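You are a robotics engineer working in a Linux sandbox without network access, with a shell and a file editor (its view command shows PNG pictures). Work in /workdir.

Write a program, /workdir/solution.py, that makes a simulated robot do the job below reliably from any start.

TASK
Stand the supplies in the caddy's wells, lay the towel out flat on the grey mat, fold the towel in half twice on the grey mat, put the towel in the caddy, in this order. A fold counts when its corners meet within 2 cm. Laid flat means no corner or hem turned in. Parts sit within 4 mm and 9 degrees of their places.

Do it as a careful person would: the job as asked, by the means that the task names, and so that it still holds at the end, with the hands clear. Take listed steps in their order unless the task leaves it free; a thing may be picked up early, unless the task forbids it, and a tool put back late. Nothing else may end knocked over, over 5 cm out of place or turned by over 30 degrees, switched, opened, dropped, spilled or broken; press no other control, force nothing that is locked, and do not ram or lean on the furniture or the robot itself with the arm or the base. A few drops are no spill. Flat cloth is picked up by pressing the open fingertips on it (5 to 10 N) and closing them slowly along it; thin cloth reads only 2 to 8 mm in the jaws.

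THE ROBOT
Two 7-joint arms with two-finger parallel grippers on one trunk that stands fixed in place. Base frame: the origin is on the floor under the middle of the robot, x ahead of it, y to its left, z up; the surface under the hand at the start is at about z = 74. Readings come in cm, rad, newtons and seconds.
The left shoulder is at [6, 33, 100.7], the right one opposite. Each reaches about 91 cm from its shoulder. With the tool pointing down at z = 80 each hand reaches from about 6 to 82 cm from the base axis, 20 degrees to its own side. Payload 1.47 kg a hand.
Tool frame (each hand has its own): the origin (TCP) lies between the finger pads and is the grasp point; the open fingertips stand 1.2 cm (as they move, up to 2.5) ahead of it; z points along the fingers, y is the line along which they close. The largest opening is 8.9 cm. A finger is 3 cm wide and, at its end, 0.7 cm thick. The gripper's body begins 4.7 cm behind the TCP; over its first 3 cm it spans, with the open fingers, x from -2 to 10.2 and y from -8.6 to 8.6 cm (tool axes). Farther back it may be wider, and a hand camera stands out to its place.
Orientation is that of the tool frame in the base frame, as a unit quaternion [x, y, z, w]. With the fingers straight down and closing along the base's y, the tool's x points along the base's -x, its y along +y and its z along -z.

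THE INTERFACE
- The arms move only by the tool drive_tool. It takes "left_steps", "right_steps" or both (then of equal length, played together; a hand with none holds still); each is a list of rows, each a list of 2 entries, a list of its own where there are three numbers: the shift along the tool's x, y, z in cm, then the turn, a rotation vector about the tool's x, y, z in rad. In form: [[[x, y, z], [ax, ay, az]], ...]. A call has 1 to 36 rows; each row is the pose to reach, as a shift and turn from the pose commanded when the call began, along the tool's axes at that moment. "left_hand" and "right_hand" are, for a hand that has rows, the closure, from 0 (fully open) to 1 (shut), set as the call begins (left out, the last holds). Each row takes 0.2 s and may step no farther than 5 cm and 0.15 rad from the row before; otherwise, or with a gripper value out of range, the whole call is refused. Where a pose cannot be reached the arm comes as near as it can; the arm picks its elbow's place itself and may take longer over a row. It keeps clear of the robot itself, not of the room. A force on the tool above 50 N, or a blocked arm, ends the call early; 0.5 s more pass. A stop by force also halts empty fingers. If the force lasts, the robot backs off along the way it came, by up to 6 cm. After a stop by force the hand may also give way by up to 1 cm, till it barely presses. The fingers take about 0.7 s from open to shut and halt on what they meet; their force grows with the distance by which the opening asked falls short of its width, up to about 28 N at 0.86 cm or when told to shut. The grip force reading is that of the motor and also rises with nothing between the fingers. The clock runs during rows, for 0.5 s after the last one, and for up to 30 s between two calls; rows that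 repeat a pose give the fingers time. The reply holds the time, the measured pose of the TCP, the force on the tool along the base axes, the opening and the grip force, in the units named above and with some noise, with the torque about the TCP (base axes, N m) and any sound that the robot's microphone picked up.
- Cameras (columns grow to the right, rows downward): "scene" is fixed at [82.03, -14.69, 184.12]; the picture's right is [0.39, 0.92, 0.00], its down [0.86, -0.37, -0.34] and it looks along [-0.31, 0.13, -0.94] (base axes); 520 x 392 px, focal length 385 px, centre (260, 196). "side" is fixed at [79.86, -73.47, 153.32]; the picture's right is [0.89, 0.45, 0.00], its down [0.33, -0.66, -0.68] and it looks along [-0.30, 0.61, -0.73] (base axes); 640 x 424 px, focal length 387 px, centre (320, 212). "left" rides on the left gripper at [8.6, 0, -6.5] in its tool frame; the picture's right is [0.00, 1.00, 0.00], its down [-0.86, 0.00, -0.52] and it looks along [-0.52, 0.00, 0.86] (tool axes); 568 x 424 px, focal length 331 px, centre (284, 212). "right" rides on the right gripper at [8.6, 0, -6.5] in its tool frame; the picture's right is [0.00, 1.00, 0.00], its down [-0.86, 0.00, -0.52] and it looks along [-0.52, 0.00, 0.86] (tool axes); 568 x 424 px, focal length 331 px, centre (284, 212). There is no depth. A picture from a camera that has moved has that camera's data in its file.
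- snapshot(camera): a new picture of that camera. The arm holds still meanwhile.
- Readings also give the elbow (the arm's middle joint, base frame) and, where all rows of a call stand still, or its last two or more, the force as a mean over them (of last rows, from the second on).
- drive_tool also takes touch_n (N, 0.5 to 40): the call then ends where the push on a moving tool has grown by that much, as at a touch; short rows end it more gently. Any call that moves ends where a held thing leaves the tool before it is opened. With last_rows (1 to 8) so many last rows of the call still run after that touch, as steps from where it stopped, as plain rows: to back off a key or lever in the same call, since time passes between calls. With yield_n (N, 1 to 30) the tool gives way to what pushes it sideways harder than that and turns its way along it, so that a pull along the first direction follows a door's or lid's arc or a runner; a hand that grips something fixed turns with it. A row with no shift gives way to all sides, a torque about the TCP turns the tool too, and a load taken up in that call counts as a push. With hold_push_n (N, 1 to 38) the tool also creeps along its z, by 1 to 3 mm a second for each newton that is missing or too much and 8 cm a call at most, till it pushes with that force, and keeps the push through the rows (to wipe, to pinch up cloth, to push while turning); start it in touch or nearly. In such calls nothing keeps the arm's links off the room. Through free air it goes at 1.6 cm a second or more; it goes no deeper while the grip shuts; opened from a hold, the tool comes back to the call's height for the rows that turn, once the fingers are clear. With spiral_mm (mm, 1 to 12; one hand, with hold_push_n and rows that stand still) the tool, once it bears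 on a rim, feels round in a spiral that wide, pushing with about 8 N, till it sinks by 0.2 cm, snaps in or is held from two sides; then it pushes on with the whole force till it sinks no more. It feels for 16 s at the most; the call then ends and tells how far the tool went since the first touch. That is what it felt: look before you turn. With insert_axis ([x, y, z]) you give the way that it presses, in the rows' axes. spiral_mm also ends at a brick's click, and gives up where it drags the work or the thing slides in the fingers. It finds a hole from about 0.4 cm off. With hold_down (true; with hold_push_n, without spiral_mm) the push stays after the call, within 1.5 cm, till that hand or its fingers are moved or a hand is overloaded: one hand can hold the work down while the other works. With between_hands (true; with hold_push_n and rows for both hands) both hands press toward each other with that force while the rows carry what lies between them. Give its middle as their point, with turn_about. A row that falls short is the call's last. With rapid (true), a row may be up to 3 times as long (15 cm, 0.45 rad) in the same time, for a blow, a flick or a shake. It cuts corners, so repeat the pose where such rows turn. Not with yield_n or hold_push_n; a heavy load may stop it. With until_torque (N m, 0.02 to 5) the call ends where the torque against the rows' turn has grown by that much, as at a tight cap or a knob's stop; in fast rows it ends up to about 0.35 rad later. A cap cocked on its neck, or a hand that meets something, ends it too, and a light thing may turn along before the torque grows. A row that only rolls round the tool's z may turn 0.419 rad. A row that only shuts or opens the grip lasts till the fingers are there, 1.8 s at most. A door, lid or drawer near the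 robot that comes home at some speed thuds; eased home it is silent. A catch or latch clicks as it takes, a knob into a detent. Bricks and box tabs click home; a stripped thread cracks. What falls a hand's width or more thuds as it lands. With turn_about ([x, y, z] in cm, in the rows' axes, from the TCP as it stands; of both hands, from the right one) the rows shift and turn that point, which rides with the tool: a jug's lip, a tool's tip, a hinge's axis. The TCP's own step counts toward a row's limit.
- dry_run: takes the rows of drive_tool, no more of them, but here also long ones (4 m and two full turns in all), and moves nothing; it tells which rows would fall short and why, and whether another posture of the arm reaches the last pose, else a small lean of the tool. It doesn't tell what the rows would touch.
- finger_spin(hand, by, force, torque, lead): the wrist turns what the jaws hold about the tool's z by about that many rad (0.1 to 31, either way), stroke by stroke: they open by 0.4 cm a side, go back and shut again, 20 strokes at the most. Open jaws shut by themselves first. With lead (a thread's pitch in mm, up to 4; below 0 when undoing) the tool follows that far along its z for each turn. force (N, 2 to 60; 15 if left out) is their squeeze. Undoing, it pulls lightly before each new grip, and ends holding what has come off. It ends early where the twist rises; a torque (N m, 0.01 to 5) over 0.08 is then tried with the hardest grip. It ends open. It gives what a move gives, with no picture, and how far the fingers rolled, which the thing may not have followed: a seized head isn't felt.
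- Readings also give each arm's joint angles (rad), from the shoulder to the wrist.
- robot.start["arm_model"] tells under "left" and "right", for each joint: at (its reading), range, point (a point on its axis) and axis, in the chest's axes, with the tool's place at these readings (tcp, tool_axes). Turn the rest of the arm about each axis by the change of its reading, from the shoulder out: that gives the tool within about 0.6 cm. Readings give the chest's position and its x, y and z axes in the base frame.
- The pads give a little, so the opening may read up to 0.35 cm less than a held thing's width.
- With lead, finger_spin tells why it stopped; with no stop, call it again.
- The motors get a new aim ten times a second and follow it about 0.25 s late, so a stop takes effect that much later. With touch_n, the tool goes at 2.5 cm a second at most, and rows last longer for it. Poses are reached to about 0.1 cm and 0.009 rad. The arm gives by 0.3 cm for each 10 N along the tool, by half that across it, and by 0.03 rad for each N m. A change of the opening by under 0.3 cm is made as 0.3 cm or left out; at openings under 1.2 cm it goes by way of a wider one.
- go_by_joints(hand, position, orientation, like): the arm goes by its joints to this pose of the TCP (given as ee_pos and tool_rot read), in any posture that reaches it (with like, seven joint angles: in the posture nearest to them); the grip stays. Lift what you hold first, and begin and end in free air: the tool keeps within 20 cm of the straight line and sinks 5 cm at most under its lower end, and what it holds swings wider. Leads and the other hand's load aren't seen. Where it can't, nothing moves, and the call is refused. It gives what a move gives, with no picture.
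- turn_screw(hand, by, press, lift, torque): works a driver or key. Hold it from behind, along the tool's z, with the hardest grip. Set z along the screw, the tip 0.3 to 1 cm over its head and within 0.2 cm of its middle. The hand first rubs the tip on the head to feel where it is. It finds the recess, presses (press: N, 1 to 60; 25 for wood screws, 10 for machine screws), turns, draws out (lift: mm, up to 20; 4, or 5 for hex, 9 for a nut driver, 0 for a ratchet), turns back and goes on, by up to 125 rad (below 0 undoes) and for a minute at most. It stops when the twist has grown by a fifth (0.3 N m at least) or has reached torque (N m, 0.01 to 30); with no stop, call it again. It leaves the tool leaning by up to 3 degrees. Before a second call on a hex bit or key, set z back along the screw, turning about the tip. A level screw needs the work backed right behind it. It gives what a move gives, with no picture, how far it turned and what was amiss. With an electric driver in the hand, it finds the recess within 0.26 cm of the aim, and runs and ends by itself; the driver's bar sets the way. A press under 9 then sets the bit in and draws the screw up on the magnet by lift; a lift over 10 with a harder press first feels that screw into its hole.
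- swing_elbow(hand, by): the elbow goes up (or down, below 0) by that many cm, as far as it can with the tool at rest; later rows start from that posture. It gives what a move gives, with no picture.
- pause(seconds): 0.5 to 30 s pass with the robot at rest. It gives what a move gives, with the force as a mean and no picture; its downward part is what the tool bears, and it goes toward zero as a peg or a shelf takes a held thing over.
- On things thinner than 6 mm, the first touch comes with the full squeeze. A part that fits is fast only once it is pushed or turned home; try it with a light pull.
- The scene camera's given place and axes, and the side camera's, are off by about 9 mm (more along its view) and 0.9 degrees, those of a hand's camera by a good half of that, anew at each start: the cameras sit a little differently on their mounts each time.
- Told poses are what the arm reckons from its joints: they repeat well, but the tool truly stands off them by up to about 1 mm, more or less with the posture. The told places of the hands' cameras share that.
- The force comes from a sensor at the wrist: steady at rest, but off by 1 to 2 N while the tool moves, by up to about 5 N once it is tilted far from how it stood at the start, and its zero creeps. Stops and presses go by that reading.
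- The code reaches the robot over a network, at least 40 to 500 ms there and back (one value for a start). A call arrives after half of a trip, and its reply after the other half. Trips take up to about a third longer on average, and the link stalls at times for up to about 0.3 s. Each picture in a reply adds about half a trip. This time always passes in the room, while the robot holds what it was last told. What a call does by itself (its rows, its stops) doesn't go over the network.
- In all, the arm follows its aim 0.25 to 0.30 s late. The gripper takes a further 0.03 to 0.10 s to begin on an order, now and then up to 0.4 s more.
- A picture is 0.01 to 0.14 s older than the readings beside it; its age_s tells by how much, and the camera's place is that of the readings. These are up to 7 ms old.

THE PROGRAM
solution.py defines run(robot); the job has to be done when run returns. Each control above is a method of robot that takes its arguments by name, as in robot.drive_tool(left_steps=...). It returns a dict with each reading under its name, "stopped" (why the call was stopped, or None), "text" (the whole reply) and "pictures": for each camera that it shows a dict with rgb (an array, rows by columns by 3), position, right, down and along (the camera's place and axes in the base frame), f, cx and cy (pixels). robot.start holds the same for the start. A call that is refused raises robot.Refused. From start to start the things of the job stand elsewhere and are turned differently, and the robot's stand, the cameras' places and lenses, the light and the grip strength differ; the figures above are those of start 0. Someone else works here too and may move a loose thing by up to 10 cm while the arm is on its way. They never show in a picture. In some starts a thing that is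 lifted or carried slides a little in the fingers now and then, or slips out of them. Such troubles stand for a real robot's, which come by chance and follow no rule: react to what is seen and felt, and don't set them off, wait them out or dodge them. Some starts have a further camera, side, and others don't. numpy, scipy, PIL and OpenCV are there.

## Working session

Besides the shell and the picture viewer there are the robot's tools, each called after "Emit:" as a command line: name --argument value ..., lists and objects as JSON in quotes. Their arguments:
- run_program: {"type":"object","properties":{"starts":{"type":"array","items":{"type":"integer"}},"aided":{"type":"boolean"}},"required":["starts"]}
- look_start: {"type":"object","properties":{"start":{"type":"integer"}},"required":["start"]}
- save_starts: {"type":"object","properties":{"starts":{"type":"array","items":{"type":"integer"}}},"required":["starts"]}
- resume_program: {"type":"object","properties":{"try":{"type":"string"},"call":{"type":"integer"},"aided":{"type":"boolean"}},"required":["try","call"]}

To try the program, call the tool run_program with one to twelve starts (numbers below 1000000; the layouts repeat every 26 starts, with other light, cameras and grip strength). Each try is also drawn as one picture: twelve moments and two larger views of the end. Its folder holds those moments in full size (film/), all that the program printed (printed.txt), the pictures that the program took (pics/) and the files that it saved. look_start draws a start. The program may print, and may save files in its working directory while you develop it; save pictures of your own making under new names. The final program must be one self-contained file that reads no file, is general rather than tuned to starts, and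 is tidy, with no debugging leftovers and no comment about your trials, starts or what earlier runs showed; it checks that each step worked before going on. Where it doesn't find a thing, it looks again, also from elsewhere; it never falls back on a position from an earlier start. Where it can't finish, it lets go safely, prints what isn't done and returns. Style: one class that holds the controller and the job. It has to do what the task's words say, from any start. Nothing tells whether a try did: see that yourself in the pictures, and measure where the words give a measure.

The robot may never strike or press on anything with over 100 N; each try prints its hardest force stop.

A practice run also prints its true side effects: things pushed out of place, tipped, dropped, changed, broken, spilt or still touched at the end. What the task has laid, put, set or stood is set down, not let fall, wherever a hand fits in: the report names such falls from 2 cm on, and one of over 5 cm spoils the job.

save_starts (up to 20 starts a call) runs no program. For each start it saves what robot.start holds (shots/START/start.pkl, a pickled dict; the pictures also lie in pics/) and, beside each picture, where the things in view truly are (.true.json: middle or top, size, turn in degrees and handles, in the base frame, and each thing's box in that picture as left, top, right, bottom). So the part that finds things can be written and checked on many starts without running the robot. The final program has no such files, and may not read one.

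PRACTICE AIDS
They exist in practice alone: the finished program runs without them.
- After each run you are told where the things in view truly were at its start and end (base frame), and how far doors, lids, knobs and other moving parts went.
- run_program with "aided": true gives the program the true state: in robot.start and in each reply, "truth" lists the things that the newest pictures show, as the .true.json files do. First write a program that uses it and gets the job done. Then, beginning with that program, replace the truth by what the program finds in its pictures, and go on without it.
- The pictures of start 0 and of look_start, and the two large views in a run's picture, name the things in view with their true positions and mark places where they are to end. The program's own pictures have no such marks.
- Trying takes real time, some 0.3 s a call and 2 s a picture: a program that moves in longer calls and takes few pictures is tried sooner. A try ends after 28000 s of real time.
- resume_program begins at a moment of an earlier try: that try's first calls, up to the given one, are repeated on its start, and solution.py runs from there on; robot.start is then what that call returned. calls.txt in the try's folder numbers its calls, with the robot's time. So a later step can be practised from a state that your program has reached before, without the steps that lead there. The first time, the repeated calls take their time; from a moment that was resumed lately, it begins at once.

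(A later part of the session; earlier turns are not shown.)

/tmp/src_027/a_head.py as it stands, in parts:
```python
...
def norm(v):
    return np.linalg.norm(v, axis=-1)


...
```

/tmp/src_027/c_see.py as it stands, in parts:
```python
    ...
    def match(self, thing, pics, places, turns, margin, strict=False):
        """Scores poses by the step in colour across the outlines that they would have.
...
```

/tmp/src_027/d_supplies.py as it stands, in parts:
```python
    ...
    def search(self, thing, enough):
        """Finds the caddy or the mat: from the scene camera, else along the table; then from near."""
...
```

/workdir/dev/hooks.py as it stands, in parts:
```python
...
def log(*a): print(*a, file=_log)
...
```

```bash
cd /workdir; cat > dev/pinch_stats.py <<'E'
import sys,glob,re,collections
for run in sys.argv[1:]:
  C=collections.Counter(); bad=[]
  for d in sorted(glob.glob(f'/workdir/runs/{run}_start*')):
    st=int(d.split('start')[1]); stack=[]; L=open(d+'/log.txt').read().split('\n'); n=0
    for i,l in enumerate(L):
        s=l.strip()
        m=re.match(r'>(\w+)(.*)',s)
        if m:
            stack.append(m[1])
            if m[1]=='take_corner': n=0
            if m[1]=='pinch': n+=1; args=m[2]; at=i
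        elif re.match(r'<\w+',s) and stack:
            if s.startswith('<pinch'):
                ctx=stack[-3] if len(stack)>2 else '?'; ok='True' in s
                ops=re.findall(r'o=[^>]+>([0-9.]+)',' '.join(L[at:i]))
                C[ctx,min(n,2),ok]+=1
                if not ok: bad.append(f'{st}{args.split()[0][0]}:{ctx[:9]}{n}:{ops[-2]}')
            stack.pop()
  print(run,' '.join(f'{c}{n}:{C[c,n,False]}/{C[c,n,False]+C[c,n,True]}' for c,n in sorted({k[:2] for k in C}))); print('   ',' '.join(bad))
E
python3 dev/pinch_stats.py 020 021 022 023 025 026 027 028; diff <(grep -A16 "def pinch(" /tmp/src_025/e_spread.py) <(grep -A16 "def pinch(" src/e_spread.py)
```

```text
020 find_diagonal1:7/89 find_diagonal2:4/13 find_long_hem1:0/23 fold_again1:0/12 fold_once1:0/26 spread1:2/25 spread2:0/2 take_heap1:1/47 take_heap2:0/1
    10r:find_diag1:0.0 14l:find_diag1:0.0 14l:find_diag2:0.0 25l:find_diag1:0.0 25l:find_diag2:0.0 25l:find_diag3:0.0 25l:find_diag1:0.12 4r:find_diag1:0.0 4r:find_diag1:0.0 4r:find_diag2:0.0 4r:take_heap1:0.0 6l:spread1:0.0 6l:spread1:0.0 9r:find_diag1:0.0
021 ?1:0/1
    
022 ?1:0/1
    
023 ?1:0/1
    
025 find_diagonal1:0/76 find_diagonal2:0/9 find_long_hem1:1/35 find_long_hem2:0/1 fold_again1:1/20 fold_again2:0/1 fold_once1:0/42 spread1:0/38 take_heap1:0/27
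    72r:find_long1:0.0 76l:fold_agai1:0.16
026 ?1:0/34 ?2:0/9 find_diagonal1:2/75 find_diagonal2:0/2 find_long_hem1:0/32 fold_again1:0/21 fold_again2:0/3 fold_once1:0/42 spread1:0/34 take_heap1:5/30 take_heap2:1/6
    80r:take_heap1:0.0 81r:take_heap1:0.0 81r:take_heap1:0.0 85r:find_diag1:0.0 87r:take_heap1:0.0 87r:take_heap2:0.0 92r:find_diag1:0.0 92r:take_heap1:0.0
027 find_diagonal1:0/29 find_long_hem1:0/15 fold_again1:0/11 fold_once1:1/22 fold_once2:0/1 spread1:3/34 spread2:0/3 take_heap1:0/13
    106l:spread1:0.0 107r:spread1:0.0 113l:fold_once1:0.0 117r:spread1:0.31
028 find_diagonal1:1/71 find_diagonal2:1/11 find_long_hem1:0/26 fold_again1:0/17 fold_again2:0/3 fold_once1:2/37 fold_once2:0/2 spread1:4/46 spread2:4/6 take_heap1:0/22
    116l:fold_once1:0.0 120l:spread1:0.0 120r:spread1:0.0 122r:find_diag1:0.15 122r:find_diag2:0.0 143r:spread1:0.0 143r:spread2:0.0 143r:spread3:0.0 143r:spread1:0.0 143r:spread2:0.0 143r:spread3:0.0 143r:fold_once1:0.6
9c9,10
<             self.hold([hand], 2, 0, hold_push_n=7)
---
>             for share in (0.5, 0):
>                 self.hold([hand], 2, opening * share, hold_push_n=7)
17d17
<         return self.has_cloth(hand)
```

```bash
cd /workdir; cat > dev/tune.py <<'E'
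import glob,re,numpy as np,itertools
N=r'(-?[0-9.]+),(-?[0-9.]+)'
F1=[];F2=[];D=[];own=[]
for run in ('025','026','027','028'):
  for d in sorted(glob.glob(f'/workdir/runs/{run}_start*')):
    s=open(d+'/printed.txt').read()
    for blk in s.split(' f1 ')[1:]:
        f1=np.array(re.match(N+' '+N,blk).groups(),float).reshape(2,2)
        m=re.search(rf'f2 {N} {N} {N} z[0-9.]+ R[0-9.]+ ok',blk)
        if not m: continue
        f2=np.array(m.groups(),float).reshape(3,2)
        if run!='025': F1.append(f1); F2.append(f2)
        b=re.search(rf'bin True {N} {N} {N}',blk)
        if b:
            b=np.array(b.groups(),float).reshape(3,2); b=np.c_[-b[:,1],b[:,0]]
            if abs(b).max()<5: D.append(b-f2); own.append((f2,b))
F1,F2,D=map(np.array,(F1,F2,D)); np.set_printoptions(precision=2,suppress=True)
print(len(F2),len(D)); print('f1',F1.mean(0).ravel(),F1.std(0).ravel()); print('f2',F2.mean(0).ravel(),F2.std(0).ravel()); print('D',D.mean(0).ravel(),D.std(0).ravel())
X=np.array([o[0].ravel() for o in own]); Y=np.array([o[1].ravel() for o in own])
print('corr',[round(np.corrcoef(X[:,i],Y[:,i])[0,1],2) for i in range(6)],'slope',[round(np.polyfit(X[:,i],Y[:,i],1)[0],2) for i in range(6)],'bin',Y.mean(0),Y.std(0))
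rng=np.random.default_rng(0)
def R(A,pairs):
    A=np.concatenate([np.zeros((len(A),1,2)),A],1); return np.max([np.linalg.norm(A[:,i]-A[:,j],axis=1) for i,j in pairs],0)
ALL=list(itertools.combinations(range(4),2)); PAIR=[(0,1),(2,3),(1,2),(0,3)]
n=20000; i=rng.integers(len(F2),size=n); j=rng.integers(len(D),size=n); jit=lambda:rng.normal(0,.1,(n,3,2))
for de in (0,.15,.3):
  for c in (0,-.15,-.3,-.45,-.6):
    for a in (0,.2):
      sh=np.array([[0,de],[a,c],[a,c+de]]); A=F2[i]+sh+jit(); B=A+D[j]
      f1=np.linalg.norm(F1[i]+[0,de]+rng.normal(0,.15,(n,2,2)),axis=2).max(1)
      print(de,c,a,'f1 %.3f f2 all %.3f pair %.3f | bin all %.3f pair %.3f'%((f1>2).mean(),(R(A,ALL)>2).mean(),(R(A,PAIR)>2).mean(),(R(B,ALL)>2).mean(),(R(B,PAIR)>2).mean()))
E
python3 dev/tune.py
for s in 108 112 115 116 119 120 122 127 128 143; do echo $s $(grep -A16 ">take_stack" runs/028_start$s/log.txt | grep "o=0>" | sed 's/  */ /g' | cut -c8-75) $(grep -oE "bin True.* R[0-9.]+" runs/028_start$s/printed.txt | grep -oE "R[0-9.]+"); done
```

```text
47 30
f1 [-0.13  0.45 -0.13  0.98] [0.37 0.28 0.41 0.31]
f2 [-0.12  0.46 -0.3   0.62 -0.2  -0.58] [0.36 0.28 0.44 0.5  0.46 0.49]
D [0.07 0.11 0.1  0.7  0.05 1.12] [0.61 0.62 0.7  0.72 0.73 0.81]
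corr [np.float64(0.14), np.float64(-0.16), np.float64(0.53), np.float64(0.52), np.float64(0.52), np.float64(0.49)] slope [np.float64(0.2), np.float64(-0.31), np.float64(0.73), np.float64(0.72), np.float64(0.82), np.float64(0.68)] bin [-0.07  0.52 -0.    0.94  0.11  0.11] [0.53 0.52 0.8  0.83 0.85 0.9 ]
0 0 0 f1 0.000 f2 all 0.078 pair 0.068 | bin all 0.395 pair 0.269
0 0 0.2 f1 0.000 f2 all 0.082 pair 0.069 | bin all 0.395 pair 0.263
0 -0.15 0 f1 0.000 f2 all 0.097 pair 0.070 | bin all 0.368 pair 0.246
0 -0.15 0.2 f1 0.000 f2 all 0.101 pair 0.068 | bin all 0.368 pair 0.242
0 -0.3 0 f1 0.000 f2 all 0.133 pair 0.072 | bin all 0.351 pair 0.232
0 -0.3 0.2 f1 0.000 f2 all 0.146 pair 0.070 | bin all 0.348 pair 0.228
0 -0.45 0 f1 0.000 f2 all 0.194 pair 0.085 | bin all 0.337 pair 0.222
0 -0.45 0.2 f1 0.000 f2 all 0.221 pair 0.083 | bin all 0.332 pair 0.219
0 -0.6 0 f1 0.000 f2 all 0.302 pair 0.120 | bin all 0.325 pair 0.216
0 -0.6 0.2 f1 0.000 f2 all 0.329 pair 0.113 | bin all 0.324 pair 0.221
0.15 0 0 f1 0.001 f2 all 0.062 pair 0.053 | bin all 0.387 pair 0.263
0.15 0 0.2 f1 0.002 f2 all 0.065 pair 0.053 | bin all 0.386 pair 0.260
0.15 -0.15 0 f1 0.002 f2 all 0.082 pair 0.052 | bin all 0.364 pair 0.244
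0.15 -0.15 0.2 f1 0.002 f2 all 0.086 pair 0.052 | bin all 0.363 pair 0.240
0.15 -0.3 0 f1 0.002 f2 all 0.118 pair 0.053 | bin all 0.344 pair 0.227
0.15 -0.3 0.2 f1 0.001 f2 all 0.129 pair 0.054 | bin all 0.346 pair 0.225
0.15 -0.45 0 f1 0.002 f2 all 0.181 pair 0.059 | bin all 0.333 pair 0.217
0.15 -0.45 0.2 f1 0.002 f2 all 0.208 pair 0.062 | bin all 0.333 pair 0.217
0.15 -0.6 0 f1 0.001 f2 all 0.293 pair 0.079 | bin all 0.328 pair 0.213
0.15 -0.6 0.2 f1 0.002 f2 all 0.315 pair 0.074 | bin all 0.327 pair 0.218
0.3 0 0 f1 0.013 f2 all 0.052 pair 0.043 | bin all 0.394 pair 0.277
0.3 0 0.2 f1 0.012 f2 all 0.056 pair 0.044 | bin all 0.392 pair 0.268
0.3 -0.15 0 f1 0.012 f2 all 0.072 pair 0.044 | bin all 0.371 pair 0.254
0.3 -0.15 0.2 f1 0.013 f2 all 0.078 pair 0.046 | bin all 0.368 pair 0.253
0.3 -0.3 0 f1 0.015 f2 all 0.108 pair 0.049 | bin all 0.354 pair 0.241
0.3 -0.3 0.2 f1 0.013 f2 all 0.124 pair 0.053 | bin all 0.354 pair 0.243
0.3 -0.45 0 f1 0.014 f2 all 0.178 pair 0.057 | bin all 0.342 pair 0.230
0.3 -0.45 0.2 f1 0.014 f2 all 0.202 pair 0.059 | bin all 0.340 pair 0.232
0.3 -0.6 0 f1 0.014 f2 all 0.294 pair 0.064 | bin all 0.337 pair 0.225
0.3 -0.6 0.2 f1 0.013 f2 all 0.315 pair 0.066 | bin all 0.335 pair 0.232
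108 r n=2 t=685 o=0>0.88 [ 58.17 -27.86 0.07 3.97 -0. -0. ] F [-0.3 -0.7 R1.9
112 l n=2 t=658 o=0>0.84 [66.42 -0.2 0.09 3.92 0. 0. ] F [-1. 0.3 4.3] q R1.4
115 l n=2 t=608 o=0>0.96 [60.17 -5.36 -0.05 4. -0. 0. ] F [-1. 1. 3.4] q l n=2 t=922 o=0>1.04 [60.46 -3.29 -0.05 4. -0. 0. ] F [-0.1 1.7 4.2] R1.5 R0.7
116 r n=2 t=658 o=0>1.12 [ 59. -23.67 0.1 3.98 -0. -0. ] F [0.6 0.2 3.7] R2.1
119 l n=2 t=847 o=0>1.04 [62.84 -3.52 0.04 3.91 -0. -0. ] F [ 1.1 -1.3 3 R2.1
120 l n=2 t=616 o=0>0.97 [66.98 -1.62 0.12 3.89 0. 0. ] F [-1.3 0.5 4.8] l n=2 t=996 o=0>1.15 [65.26 0.18 0.12 3.99 0. 0. ] F [-1. 1.1 4.4] q R1.5 R1.1
122 l n=2 t=671 o=0>1.0 [61.1 -4.61 -0.01 3.93 -0. 0. ] F [-0.5 1.3 4.7] l n=2 t=1015 o=0>0.89 [60.03 -5.07 -0.01 4.02 -0. 0. ] F [-0.8 0.8 5 R0.7 R0.6
127 r n=2 t=534 o=0>1.15 [ 67.89 -10.67 0.26 3.9 0. 0. ] F [-1.3 -0.1 3. l n=2 t=849 o=0>1.15 [67.29 -8.22 0.28 3.89 0.1 -0.08] F [ 1. -1. 4. R2.0 R15.1
128 l n=2 t=532 o=0>1.24 [67.57 29.03 0.19 3.92 -0.01 -0. ] F [-0.6 0.3 l n=2 t=1016 o=0>0.78 [67.29 30.02 0.04 3.94 0. 0. ] F [0.7 0.9 3.8] R2.0 R1.2
143 l n=2 t=697 o=0>1.12 [62.83 33.72 0. 3.89 0. 0. ] F [ 1.6 -0.8 3.1] R2.5
```

```bash
cd /workdir && wc -l src/* && cat mk.sh && cat src/a_head* src/b_move*
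```

```text
  155 src/a_head.py
  157 src/b_move.py
  148 src/c_see.py
  335 src/d_supplies.py
  368 src/e_spread.py
  185 src/f_fold.py
 1348 total
cat src/*.py > solution.py; [ -n "$1" ] && cat dev/hooks.py dev/tell.py dev/$1.py >> solution.py; python3 -m py_compile solution.py && wc -l solution.py
"""Stands the supplies in the caddy's wells, then spreads, folds and stows the towel.

Lengths are in cm, and heights count from the table top. A hand's pose is the vector
[x, y, z, yaw, lean x, lean y] of its shut fingertips; a thing's pose is the place of its
middle and its rotation matrix.
"""
from types import SimpleNamespace as Record

import cv2
import numpy as np
from scipy.spatial.transform import Rotation

TABLE = np.array([0, 0, 74.0])
TIP = 2.45          # the shut fingertips stand this far ahead of the TCP
WIDE = 8.9          # largest opening
HANDS = ("left", "right")
STEPS = ("standing the supplies in the wells", "laying the towel flat on the mat",
         "folding the towel twice", "putting the towel in the caddy")
SHOULDER = {"left": np.array([6, 33, 26.7]), "right": np.array([6, -33, 26.7])}
DOWN = np.diag([-1.0, 1.0, -1.0])
UP = np.array([0, 0, 1.0, 0, 0, 0])
SPAN = 63.0         # the wrist stays this near to the shoulder
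PLY = 0.23          # what one layer of the towel reads in the jaws
CARRY = 10.2        # a carried thing clears the tallest supply


def norm(v):
    return np.linalg.norm(v, axis=-1)


def unit(v):
    return v / norm(v)[..., None]


def heading(a):
    return np.stack([np.cos(a), np.sin(a)], -1)


def angle(v):
    return np.arctan2(v[1], v[0])


def across(v):
    return np.array([-v[1], v[0]])


def wrap(a, period=2 * np.pi):
    return (a + period / 2) % period - period / 2


def ramp(x, low, high):
    return np.clip((x - low) / (high - low), 0, 1)


def turn(vector):
    return Rotation.from_rotvec(vector).as_matrix()


def spin(yaw):
    return turn(np.multiply.outer(yaw, [0, 0, 1.0]))


def attitude(yaw, lean=(0, 0)):
    """The tool's axes for a yaw and a lean, which points where the fingers point."""
    return turn([lean[1], -lean[0], 0]) @ spin(yaw) @ DOWN


def spot(xy, z, yaw, lean=(0, 0)):
    return np.r_[xy[:2], z, yaw, lean]


def box(xs, ys, zs):
    return np.array([[x, y, z] for x in xs for y in ys for z in zs], float)


def barrel(*rings):
    around = heading(np.arange(20) * np.pi / 10)
    return np.array([[*(r * u), z] for r, z in rings for u in around])


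def shape(middle, parts, **more):
    """A thing as convex parts (colour, weight, points), about a middle at that height.

    A part with a negative weight lacks the colour; such marks tell the top from the foot.
    """
    parts = [(colour, weight, points - [0, 0, middle]) for colour, weight, points in parts]
    hull = np.vstack([points for _, _, points in parts])
    return Record(parts=parts, hull=hull, middle=middle, radius=norm(hull).max(), **more)


# Hue from and to (degrees), and the saturations between which a pixel begins to count.
COLOURS = {
    "red": (-30, 15, 0.2, 0.4), "orange": (17, 41, 0.27, 0.47), "yellow": (39, 66, 0.2, 0.36),
    "green": (115, 160, 0.16, 0.28), "teal": (168, 197, 0.3, 0.45), "blue": (205, 260, 0.24, 0.4),
}

# In the order of placing: the flat ones need room beside their wells, the oiler is tallest.
# well: its place along the caddy; sides: equal ways to stand in it; grip: the fingertips' height.
SUPPLIES = {
    "spares case": shape(2.3, [
        ("red", 1, box((-2.42, 2.42), (-1.08, 1.08), (0, 4.55))),
        *[("light", -0.3, box((-0.35, 0.35), (y,), (3.1, 4.0))) for y in (-1.1, 1.1)],
        *[("light", 0.1, box((-2, 2), (y,), (1.7, 2.7))) for y in (-1.1, 1.1)],
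    ], size=(5.0, 2.2, 4.6), well=0, sides=2, grip=2.2),
    "cell tester": shape(3.2, [
        ("slate", 1, box((-1.93, 1.93), (-0.63, 0.63), (0, 6.3))),
        *[("slate", -0.1, box((-1.45, 1.45), (y,), (4.25, 5.6))) for y in (-0.65, 0.65)],
    ], size=(4.0, 1.3, 6.4), well=10, sides=2, grip=3.0),
    "receiver battery": shape(2.8, [
        ("blue", 1, box((-1.44, 1.44), (-1.44, 1.44), (0.1, 5.55))),
        *[("blue", -0.1, barrel((0.45, 5.6)) + [x, x, 0]) for x in (-0.7, 0.7)],
    ], size=(3.0, 3.0, 5.6), well=-10, sides=4, grip=2.7),
    "grease pot": shape(2.35, [
        ("green", 1, barrel((1.9, 3.85), (1.9, 4.65))),
        ("green", -0.4, barrel((1.85, 0), (1.85, 3.8))),
    ], size=(3.9, 3.9, 4.7), well=5, sides=12, grip=2.6),
    "shaft oiler": shape(2.8, [
        ("yellow", 0.5, barrel((1.29, 4.5), (1.29, 5.0), (0.7, 5.6))),
        ("yellow", 0.3, barrel((1.25, 0), (1.25, 1.5))),
        ("red", 0.5, barrel((0.64, 5.8), (0.64, 6.7), (0.19, 8.15))),
    ], size=(2.6, 2.6, 8.2), well=-5, sides=12, grip=2.7),
}
CADDY = shape(0, [("orange", 0.7, box((-12.5, 12.5), (-13.75, 6.85), (0, 3))),
                  ("orange", 0.7, box((-12.5, 12.5), (6.85, 13.75), (0, 0.4)))])
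CADDY_FLOOR = 0.4
RIM = 1.8                       # the wells' depth
WELLS_Y, BIN_Y = 10.5, -3.4     # the row of wells and the middle of the bin, across the caddy
MAT = shape(0, [("grey", 1, box((-24.5, 24.5), (-22, 22), (0,)))])
FINGERS = shape(0, [("dark", 0.7, np.array(
    [[1.55, 4.75, -1.12], [-1.45, 4.75, -1.12], [-1.45, 5.17, -1.12], [-1.45, 5.17, 0.4],
     [1.55, 4.45, -0.93], [1.55, 4.45, 0.9], [-1.45, 4.45, -0.93]]) * [1, side, 1]) for side in (-1, 1)])

# The ways in which a fit may vary a pose: rows of a shift and a turn.
ON_TABLE = np.eye(6)[[0, 1, 5]]
ANY_WAY = np.eye(6)
RESTS = turn(np.pi / 2 * np.array([[0, 0, 0], [1, 0, 0], [0, 1, 0], [2, 0, 0]]))
COMPASS = heading(np.arange(40) * np.pi / 20 + 0.01).T


class Job:
    def __init__(self, robot):
        self.robot = robot
        self.now = dict(robot.start)
        self.random = np.random.default_rng(0)
        self.mounts = {}
        self.caddy = self.mat = None
        self.main = self.other = self.side = self.bed = self.line = None
        self.drift = np.zeros(2)
        self.foreign = np.zeros((0, 2))
        self.places = {}
        self.bites = {}
        self.rounds = 30
        self.parked = set()
        self.done = 0

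    # ---------------------------------------------------------------- moving

    def tcp(self, hand):
        return self.now[hand + "_ee_pos"] - TABLE

    def axes(self, hand):
        return Rotation.from_quat(self.now[hand + "_tool_rot"]).as_matrix()

    def opening(self, hand):
        return self.now[hand + "_opening"]

    @staticmethod
    def bearing(hand, xy):
        return angle(xy[:2] - SHOULDER[hand][:2])

    @staticmethod
    def nearer(xy):
        return "left" if xy[1] > 0 else "right"

    def easy(self, hand, xy, yaw, period=2 * np.pi):
        """The equivalent yaw that twists the wrist least."""
        middle = self.bearing(hand, xy) + np.pi
        return middle + wrap(yaw - middle, period)

    def pose(self, hand):
        axes = self.axes(hand)
        lean = heading(angle(axes[:, 2])) * np.arccos(np.clip(-axes[2, 2], -1, 1))
        yaw = angle((axes.T @ attitude(0, lean))[:, 0])
        twist = self.now[hand + "_joint angles"][6] * (1 if hand == "left" else -1)
        near = self.bearing(hand, self.tcp(hand)) + np.pi + twist
        return np.r_[self.tcp(hand) + TIP * axes[:, 2], near + wrap(yaw - near), lean]

    @staticmethod
    def span(hand, tip, leans):
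        """How far the wrist is from the shoulder at these leans, with a margin for leaning."""
        size = np.maximum(norm(leans), 1e-6)[..., None]
        along = np.concatenate([leans * np.sin(size) / size, -np.cos(size)], -1)
        flange = tip - (24.7 + TIP) * along - SHOULDER[hand]
        axial = (flange * along).sum(-1)
        return np.hypot(axial, norm(flange - axial[..., None] * along) - 7.6) + 2 * size[..., 0]

    def reach(self, hand, pose, toward=None):
        """The pose, leaning as much further as the arm needs to get there."""
        toward = heading(self.bearing(hand, pose)) if toward is None else toward
        leans = pose[4:] + np.outer(np.linspace(0, 1.5, 151), toward)
        return np.r_[pose[:4], leans[np.argmin(np.maximum(self.span(hand, pose[:3], leans), SPAN))]]

    def drive(self, steps, opening=None, **options):
        for hand, rows in steps.items():
            options[hand + "_steps"] = rows
            if opening is not None:
                options[hand + "_hand"] = float(np.clip(1 - opening / WIDE, 0, 1))
        self.now.update(self.robot.drive_tool(**options))
        return not self.now["stopped"]

    def move(self, ways, step=4.5, settle=0, **options):
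        """Leads hands through their poses together; tells whether they all got there."""
        start, rows = np.array([self.pose(hand) for hand in ways]), []
        for goal in map(np.array, zip(*ways.values())):
            shares = np.linspace(0, 1, int(norm(goal - start).max() / 2) + 5)[1:]
            line = np.array([start] + [[self.reach(*pair) for pair in zip(ways, start + (goal - start) * share)]
                                       for share in shares])
            change = np.diff(line, axis=0)
            swing = norm(change[..., 3:]) + 0.4 * abs(change[..., 3]) * norm(line[1:, :, 4:]).clip(0, 1)
            effort = np.r_[0, np.cumsum(np.maximum(norm(change[..., :3]) / step, swing / 0.135).max(1) + 1e-6)]
            times = np.linspace(0, effort[-1], int(np.ceil(effort[-1])) + 1)[1:]
            columns = [np.interp(times, effort, column) for column in line.reshape(len(line), -1).T]
            rows += list(np.stack(columns, 1).reshape(len(times), -1, 6))
            start = line[-1]
        rows += rows[-1:] * settle
        for first in range(0, len(rows), 36):
            part, steps = np.array(rows[first:first + 36]), {}
            for hand, poses in zip(ways, part.swapaxes(0, 1)):
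                tcp, back = self.tcp(hand), self.axes(hand).T
                turns = [attitude(pose[3], pose[4:]) for pose in poses]
                steps[hand] = [[(back @ (pose[:3] - TIP * axes[:, 2] - tcp)).tolist(),
                                Rotation.from_matrix(back @ axes).as_rotvec().tolist()]
                               for pose, axes in zip(poses, turns)]
            finished = self.drive(steps, **options)
            miss = np.array([self.pose(hand) for hand in ways]) - part[-1]
            if not finished or norm(miss[:, :3]).max() > 1.5 or abs(wrap(miss[:, 3:])).max() > 0.15:
                return False
        return True

    def go(self, hand, *poses, **options):
        return self.move({hand: poses}, **options)

    def hold(self, hands, rows, opening=None, **options):
        return self.drive({hand: [[[0, 0, 0], [0, 0, 0]]] * rows for hand in hands}, opening, **options)

    def rise(self, hand, height, **options):
        pose = self.pose(hand)
        return pose[2] > height - 0.5 or self.go(hand, pose + UP * (height - pose[2]), **options)

    def go_by_joints(self, hand, pose):
        """Takes the hand through free air to a pose, with the arm in its natural posture."""
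        side, bearing = (1 if hand == "left" else -1), self.bearing(hand, pose)
        axes = attitude(pose[3], pose[4:])
        like = [-side * bearing, -0.3, 0, 2.0, 0, 1.2, side * (pose[3] - bearing - np.pi)]
        try:
            self.now.update(self.robot.go_by_joints(
                hand=hand, position=(pose[:3] - TIP * axes[:, 2] + TABLE).tolist(),
                orientation=Rotation.from_matrix(axes).as_quat().tolist(), like=[float(q) for q in like]))
        except self.robot.Refused:
            return False
        return norm(self.pose(hand)[:3] - pose[:3]) < 1.5

    def park(self, hand):
        """Takes a hand out of the way; the right one keeps off the wall at the table's end."""
        if hand not in self.parked:
            y = -38 if self.caddy is None else np.clip(self.caddy.place[1] - 83, -57, -38)
            xy = np.array([25, 57 if hand == "left" else y])
            pose = spot(xy, 36, self.bearing(hand, xy) + np.pi)
            if not self.rise(hand, 30):
                self.go(hand, self.pose(hand) + [6, 0, 6, 0, 0, 0])
                self.rise(hand, 30)
            if not self.go_by_joints(hand, pose):
                self.go(hand, pose)
            self.parked.add(hand)

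    def use(self, hand):
        """Gives the table to this hand alone."""
        self.park("left" if hand == "right" else "right")

    def travel(self, hand, pose, height=12.0, **options):
        """Goes up, over and down to a pose."""
        self.parked.discard(hand)
        here = self.pose(hand)
        over = pose + UP * max(height - pose[2], 0)
        way = [here + UP * (over[2] - here[2])] if here[2] < over[2] else []
        if self.go(hand, *way, over, pose, settle=2, **options):
            return True
        if self.now["stopped"]:
            return False
        self.rise(hand, 22)
        return (self.go_by_joints(hand, self.reach(hand, pose + UP * max(22 - pose[2], 0)))
                and self.go(hand, pose, settle=2, **options))

    def hover(self, hand, pose, opening):
        """Brings an empty hand to a pose over cloth, with room in its joints for what follows."""
        if hand in self.parked or abs(self.now[hand + "_joint angles"][2]) > 1.8:
            self.rise(hand, 20)
            self.go_by_joints(hand, self.reach(hand, pose + UP * 16))
        return self.travel(hand, pose, 9, opening=opening)

    def look(self, hand, xy, distance, twist=0.0, lean=0.0):
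        """A picture of a place on the table from that far, the hand being open and empty."""
        bearing = self.bearing(hand, xy)
        for size in np.arange(lean, 1.3, 0.05):
            axes = attitude(bearing + np.pi + twist, heading(bearing) * size)
            tip = np.r_[xy[:2], 0] - axes @ (distance * np.array([-0.41, 0, 0.91]) + [8.6, 0, -6.5 - TIP])
            tip[2] = max(tip[2], 0.5 * distance)
            if self.span(hand, tip, heading(bearing) * size) < SPAN:
                break
        self.travel(hand, np.r_[tip, bearing + np.pi + twist, heading(bearing) * size], opening=WIDE)
        return self.picture(hand)
```

```bash
cd /workdir && cat src/c_see*
```

```text
    # ---------------------------------------------------------------- seeing

    def develop(self, shot, position, axes):
        """A picture, balanced on its bright neutral pixels, with its camera's pose."""
        rgb = cv2.GaussianBlur(shot["rgb"].astype(np.float32) / 255, (0, 0), 0.8)
        some = rgb[::4, ::4].reshape(-1, 3)
        some = some[np.ptp(some, axis=1) <= np.maximum(0.25 * some.max(1), 0.02)]
        white = np.median(some[some.sum(1) >= np.percentile(some.sum(1), 60)], 0)
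        lens = np.array([[shot["f"], 0, shot["cx"]], [0, shot["f"], shot["cy"]], [0, 0, 1]])
        return Record(rgb=rgb / white, position=position, lens=lens @ axes.T, likeness={},
                      hidden=np.zeros(rgb.shape[:2], bool))

    def picture(self, camera):
        shot = self.robot.snapshot(camera=camera)["pictures"][camera]
        if camera not in HANDS:
            axes = np.column_stack([shot["right"], shot["down"], shot["along"]])
            return self.develop(shot, shot["position"] - TABLE, axes)
        return self.hand_picture(camera, shot, self.tcp(camera), self.axes(camera), self.opening(camera))

    def hand_picture(self, hand, shot, tcp, axes, opening):
        offset, camera = self.mounts[hand]
        pic = self.develop(shot, tcp + axes @ offset, axes @ camera)
        tips = box((-1.5, 1.5), (-0.48 * opening, 0.48 * opening), (TIP - 1.25 * (opening / WIDE) ** 2,))
        tips = self.pixels(pic, tcp + tips @ axes.T - pic.position)
        top, left, right = int(tips[2:, 1].min()), int(tips[0, 0]), int(tips[1, 0])
        pic.hidden[top:, :left] = pic.hidden[top:, right:] = True
        return pic

    @staticmethod
    def pixels(pic, rays):
        uvw = rays @ pic.lens.T
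        return (uvw[..., :2] / np.maximum(uvw[..., 2:], 1e-3)).astype(np.float32)

    @staticmethod
    def ground(pic, uv, z):
        """Where the rays of these pixels meet the height z."""
        rays = np.c_[uv, np.ones(len(uv))] @ np.linalg.inv(pic.lens).T
        return (pic.position + rays * ((pic.position[2] - z) / np.maximum(-rays[:, 2], 1e-3))[:, None])[:, :2]

    @staticmethod
    def likeness(pic, colour):
        """How much each pixel has that colour, from 0 to 1; not a number behind the fingers."""
        if colour not in pic.likeness:
            hue, saturation, value = cv2.split(cv2.cvtColor(pic.rgb.astype(np.float32), cv2.COLOR_RGB2HSV))
            shade = np.log(pic.rgb.sum(2) + 0.05)
            if colour == "dark":
                like = ramp(value, 0.72, 0.25) * ramp(saturation * value, 0.2, 0.12)
            elif colour == "slate":
                coolness = (pic.rgb[..., 2] - pic.rgb[..., 0]) / (value + 0.05)
                like = ramp(value, 0.75, 0.4) * ramp(saturation * value, 0.2, 0.12) * ramp(coolness, -0.2, 0)
            elif colour == "light":
                like = shade
            elif colour == "crease":
                like = np.hypot(cv2.Sobel(shade, -1, 1, 0), cv2.Sobel(shade, -1, 0, 1))
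                like /= np.percentile(np.append(like[Job.likeness(pic, "blue") > 0.5], 1), 50) + 1e-6
            elif colour == "grey":
                like = ramp(pic.rgb[..., 0], 1.05, 0.6) * ramp(saturation, 0.3, 0.2)
            else:
                first, last, pale, full = COLOURS[colour]
                off = abs(wrap(hue - (first + last) / 2, 360)) - (last - first) / 2
                like = ramp(off, 3, -3) * ramp(saturation, pale, full)
            pic.likeness[colour] = np.where(pic.hidden, np.nan, like).astype(np.float32)
        return pic.likeness[colour]

    def match(self, thing, pics, places, turns, margin, strict=False):
        """Scores poses by the step in colour across the outlines that they would have.

        Strictly scored, the corner of some larger thing of that colour counts for nothing.
        """
        steps = (np.arange(3 + int(thing.radius)) + 0.5)[:, None] / (3 + int(thing.radius))
        score, views = 0, 0
        for pic in pics:
            for colour, weight, points in thing.parts:
                rays = places[:, None] + points @ turns.swapaxes(1, 2) - pic.position
                depth = np.maximum(-rays[..., 2:], 0.1)
                plan = rays[..., :2] / depth
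                ring = np.take_along_axis(plan, (plan @ COMPASS).argmax(1)[..., None], 1)
                sides = np.roll(ring, -1, 1) - ring
                length = norm(sides)
                pose, k = np.nonzero(length)
                out = sides[pose, k, ::-1] * [1, -1] / length[pose, k, None]
                out *= np.maximum(margin / depth.mean(1), 0.004)[pose]
                on = ring[pose, k, None] + sides[pose, k, None] * steps
                inner, outer = (self.sample(pic, colour, on + s * out[:, None]) for s in (-1, 1))
                share = length[pose, k] / length.sum(1)[pose]
                step = inner - outer * (2 if strict and weight > 0.2 and thing.radius < 10 else 1)
                score += weight * np.bincount(pose, share * np.nan_to_num(step).mean(1), len(places))
                views += np.bincount(pose, share * np.isfinite(step).mean(1), len(places)) / len(thing.parts)
        return score / (np.maximum(views, (1 + len(pics)) / 2) if strict else len(pics))

    def sample(self, pic, colour, plan):
        uv = self.pixels(pic, np.insert(plan, 2, -1, -1))
        flat = np.resize(uv, (uv.size // 2000 + 1, 1000, 2))
        values = cv2.remap(self.likeness(pic, colour), flat, None, cv2.INTER_LINEAR, borderValue=np.nan)
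        return values.ravel()[:uv.size // 2].reshape(uv.shape[:-1])

    def fit(self, thing, pics, places, turns, spread, free=ON_TABLE, anchor=0.0):
        """The best pose near the given ones, by random trials that narrow step by step.

        An anchor keeps the first pose in whatever respect the pictures tell nothing.
        """
        places, turns = np.reshape(places, (-1, 3)), np.reshape(turns, (-1, 3, 3))
        first, facing = places[0], turns[0, :, 0]
        best = np.argsort(-self.match(thing, pics, places, turns, spread, True))[:64]
        places, turns = places[best], turns[best]
        for size in np.geomspace(spread, 0.015, 6 * len(free)):
            count = len(places)
            change = self.random.normal(0, size, (count, max(16, 80 * len(free) // count), len(free))) @ free
            change[:, 0] = 0
            tries = change.shape[1]
            change = change.reshape(-1, 6)
            places = places.repeat(tries, 0) + change[:, :3]
            turns = turn(change[:, 3:] / thing.radius) @ turns.repeat(tries, 0)
            strayed = abs(places - first).sum(1) + 0.5 * thing.radius * norm(turns[..., 0] - facing)
            score = (self.match(thing, pics, places, turns, max(size, 0.12)) - anchor * strayed).reshape(count, tries)
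            best = (np.arange(count) * tries + score.argmax(1))[np.argsort(-score.max(1))[:(count + 1) // 2]]
            places, turns = places[best], turns[best]
        score = self.match(thing, pics, places[:1], turns[:1], 0.35, True)[0]
        return Record(place=places[0], turn=turns[0], score=score)

    def locate(self, thing, pics, near, radius, rest=np.eye(3), floor=lambda xy: 0):
        """Fits a thing, resting that way, to the patches of its colour within a circle."""
        colour, _, points = thing.parts[0]
        heights = (points - (thing.hull @ rest[2]).min() * rest[2]) @ rest[2]
        found = [near[:2]]
        for pic in pics:
            uv = np.argwhere(self.likeness(pic, colour) > 0.4)[:, ::-1]
            xy = self.ground(pic, uv, self.random.uniform(heights.min(), heights.max(), len(uv)))
            found.append(xy[norm(xy - near[:2]) < radius])
        xy = self.random.choice(np.vstack(found), 3000)
        turns = spin(self.random.uniform(0, 2 * np.pi, len(xy))) @ rest
        xy = xy - (turns @ points.mean(0))[:, :2]
        places = np.c_[xy, np.zeros(len(xy)) + floor(xy) - (thing.hull @ rest[2]).min()]
        return self.fit(thing, pics, places, turns, 0.2 * thing.radius)

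    def set_mount(self, hand, shots):
        """Corrects the place of a hand's camera by where its open fingertips show."""
        shot, axes = self.robot.start["pictures"][hand], self.robot.start[hand + "_tool_rot"]
        axes = Rotation.from_quat(axes).as_matrix().T
        offset = axes @ (shot["position"] - np.array(self.robot.start[hand + "_ee_pos"]))
        camera = axes @ np.column_stack([shot["right"], shot["down"], shot["along"]])
        pics = [self.develop(shot, DOWN @ offset, DOWN @ camera) for shot in shots]
        free = np.vstack([np.eye(6)[:3], np.r_[0, 0, 0, 0.2 * unit(DOWN @ offset)]])
        found = self.fit(FINGERS, pics, self.random.normal(0, 0.5, (500, 3)), [np.eye(3)] * 500, 0.4, free)
        back = DOWN @ found.turn.T
        self.mounts[hand] = back @ (DOWN @ offset - found.place), back @ DOWN @ camera
        return found.score
```

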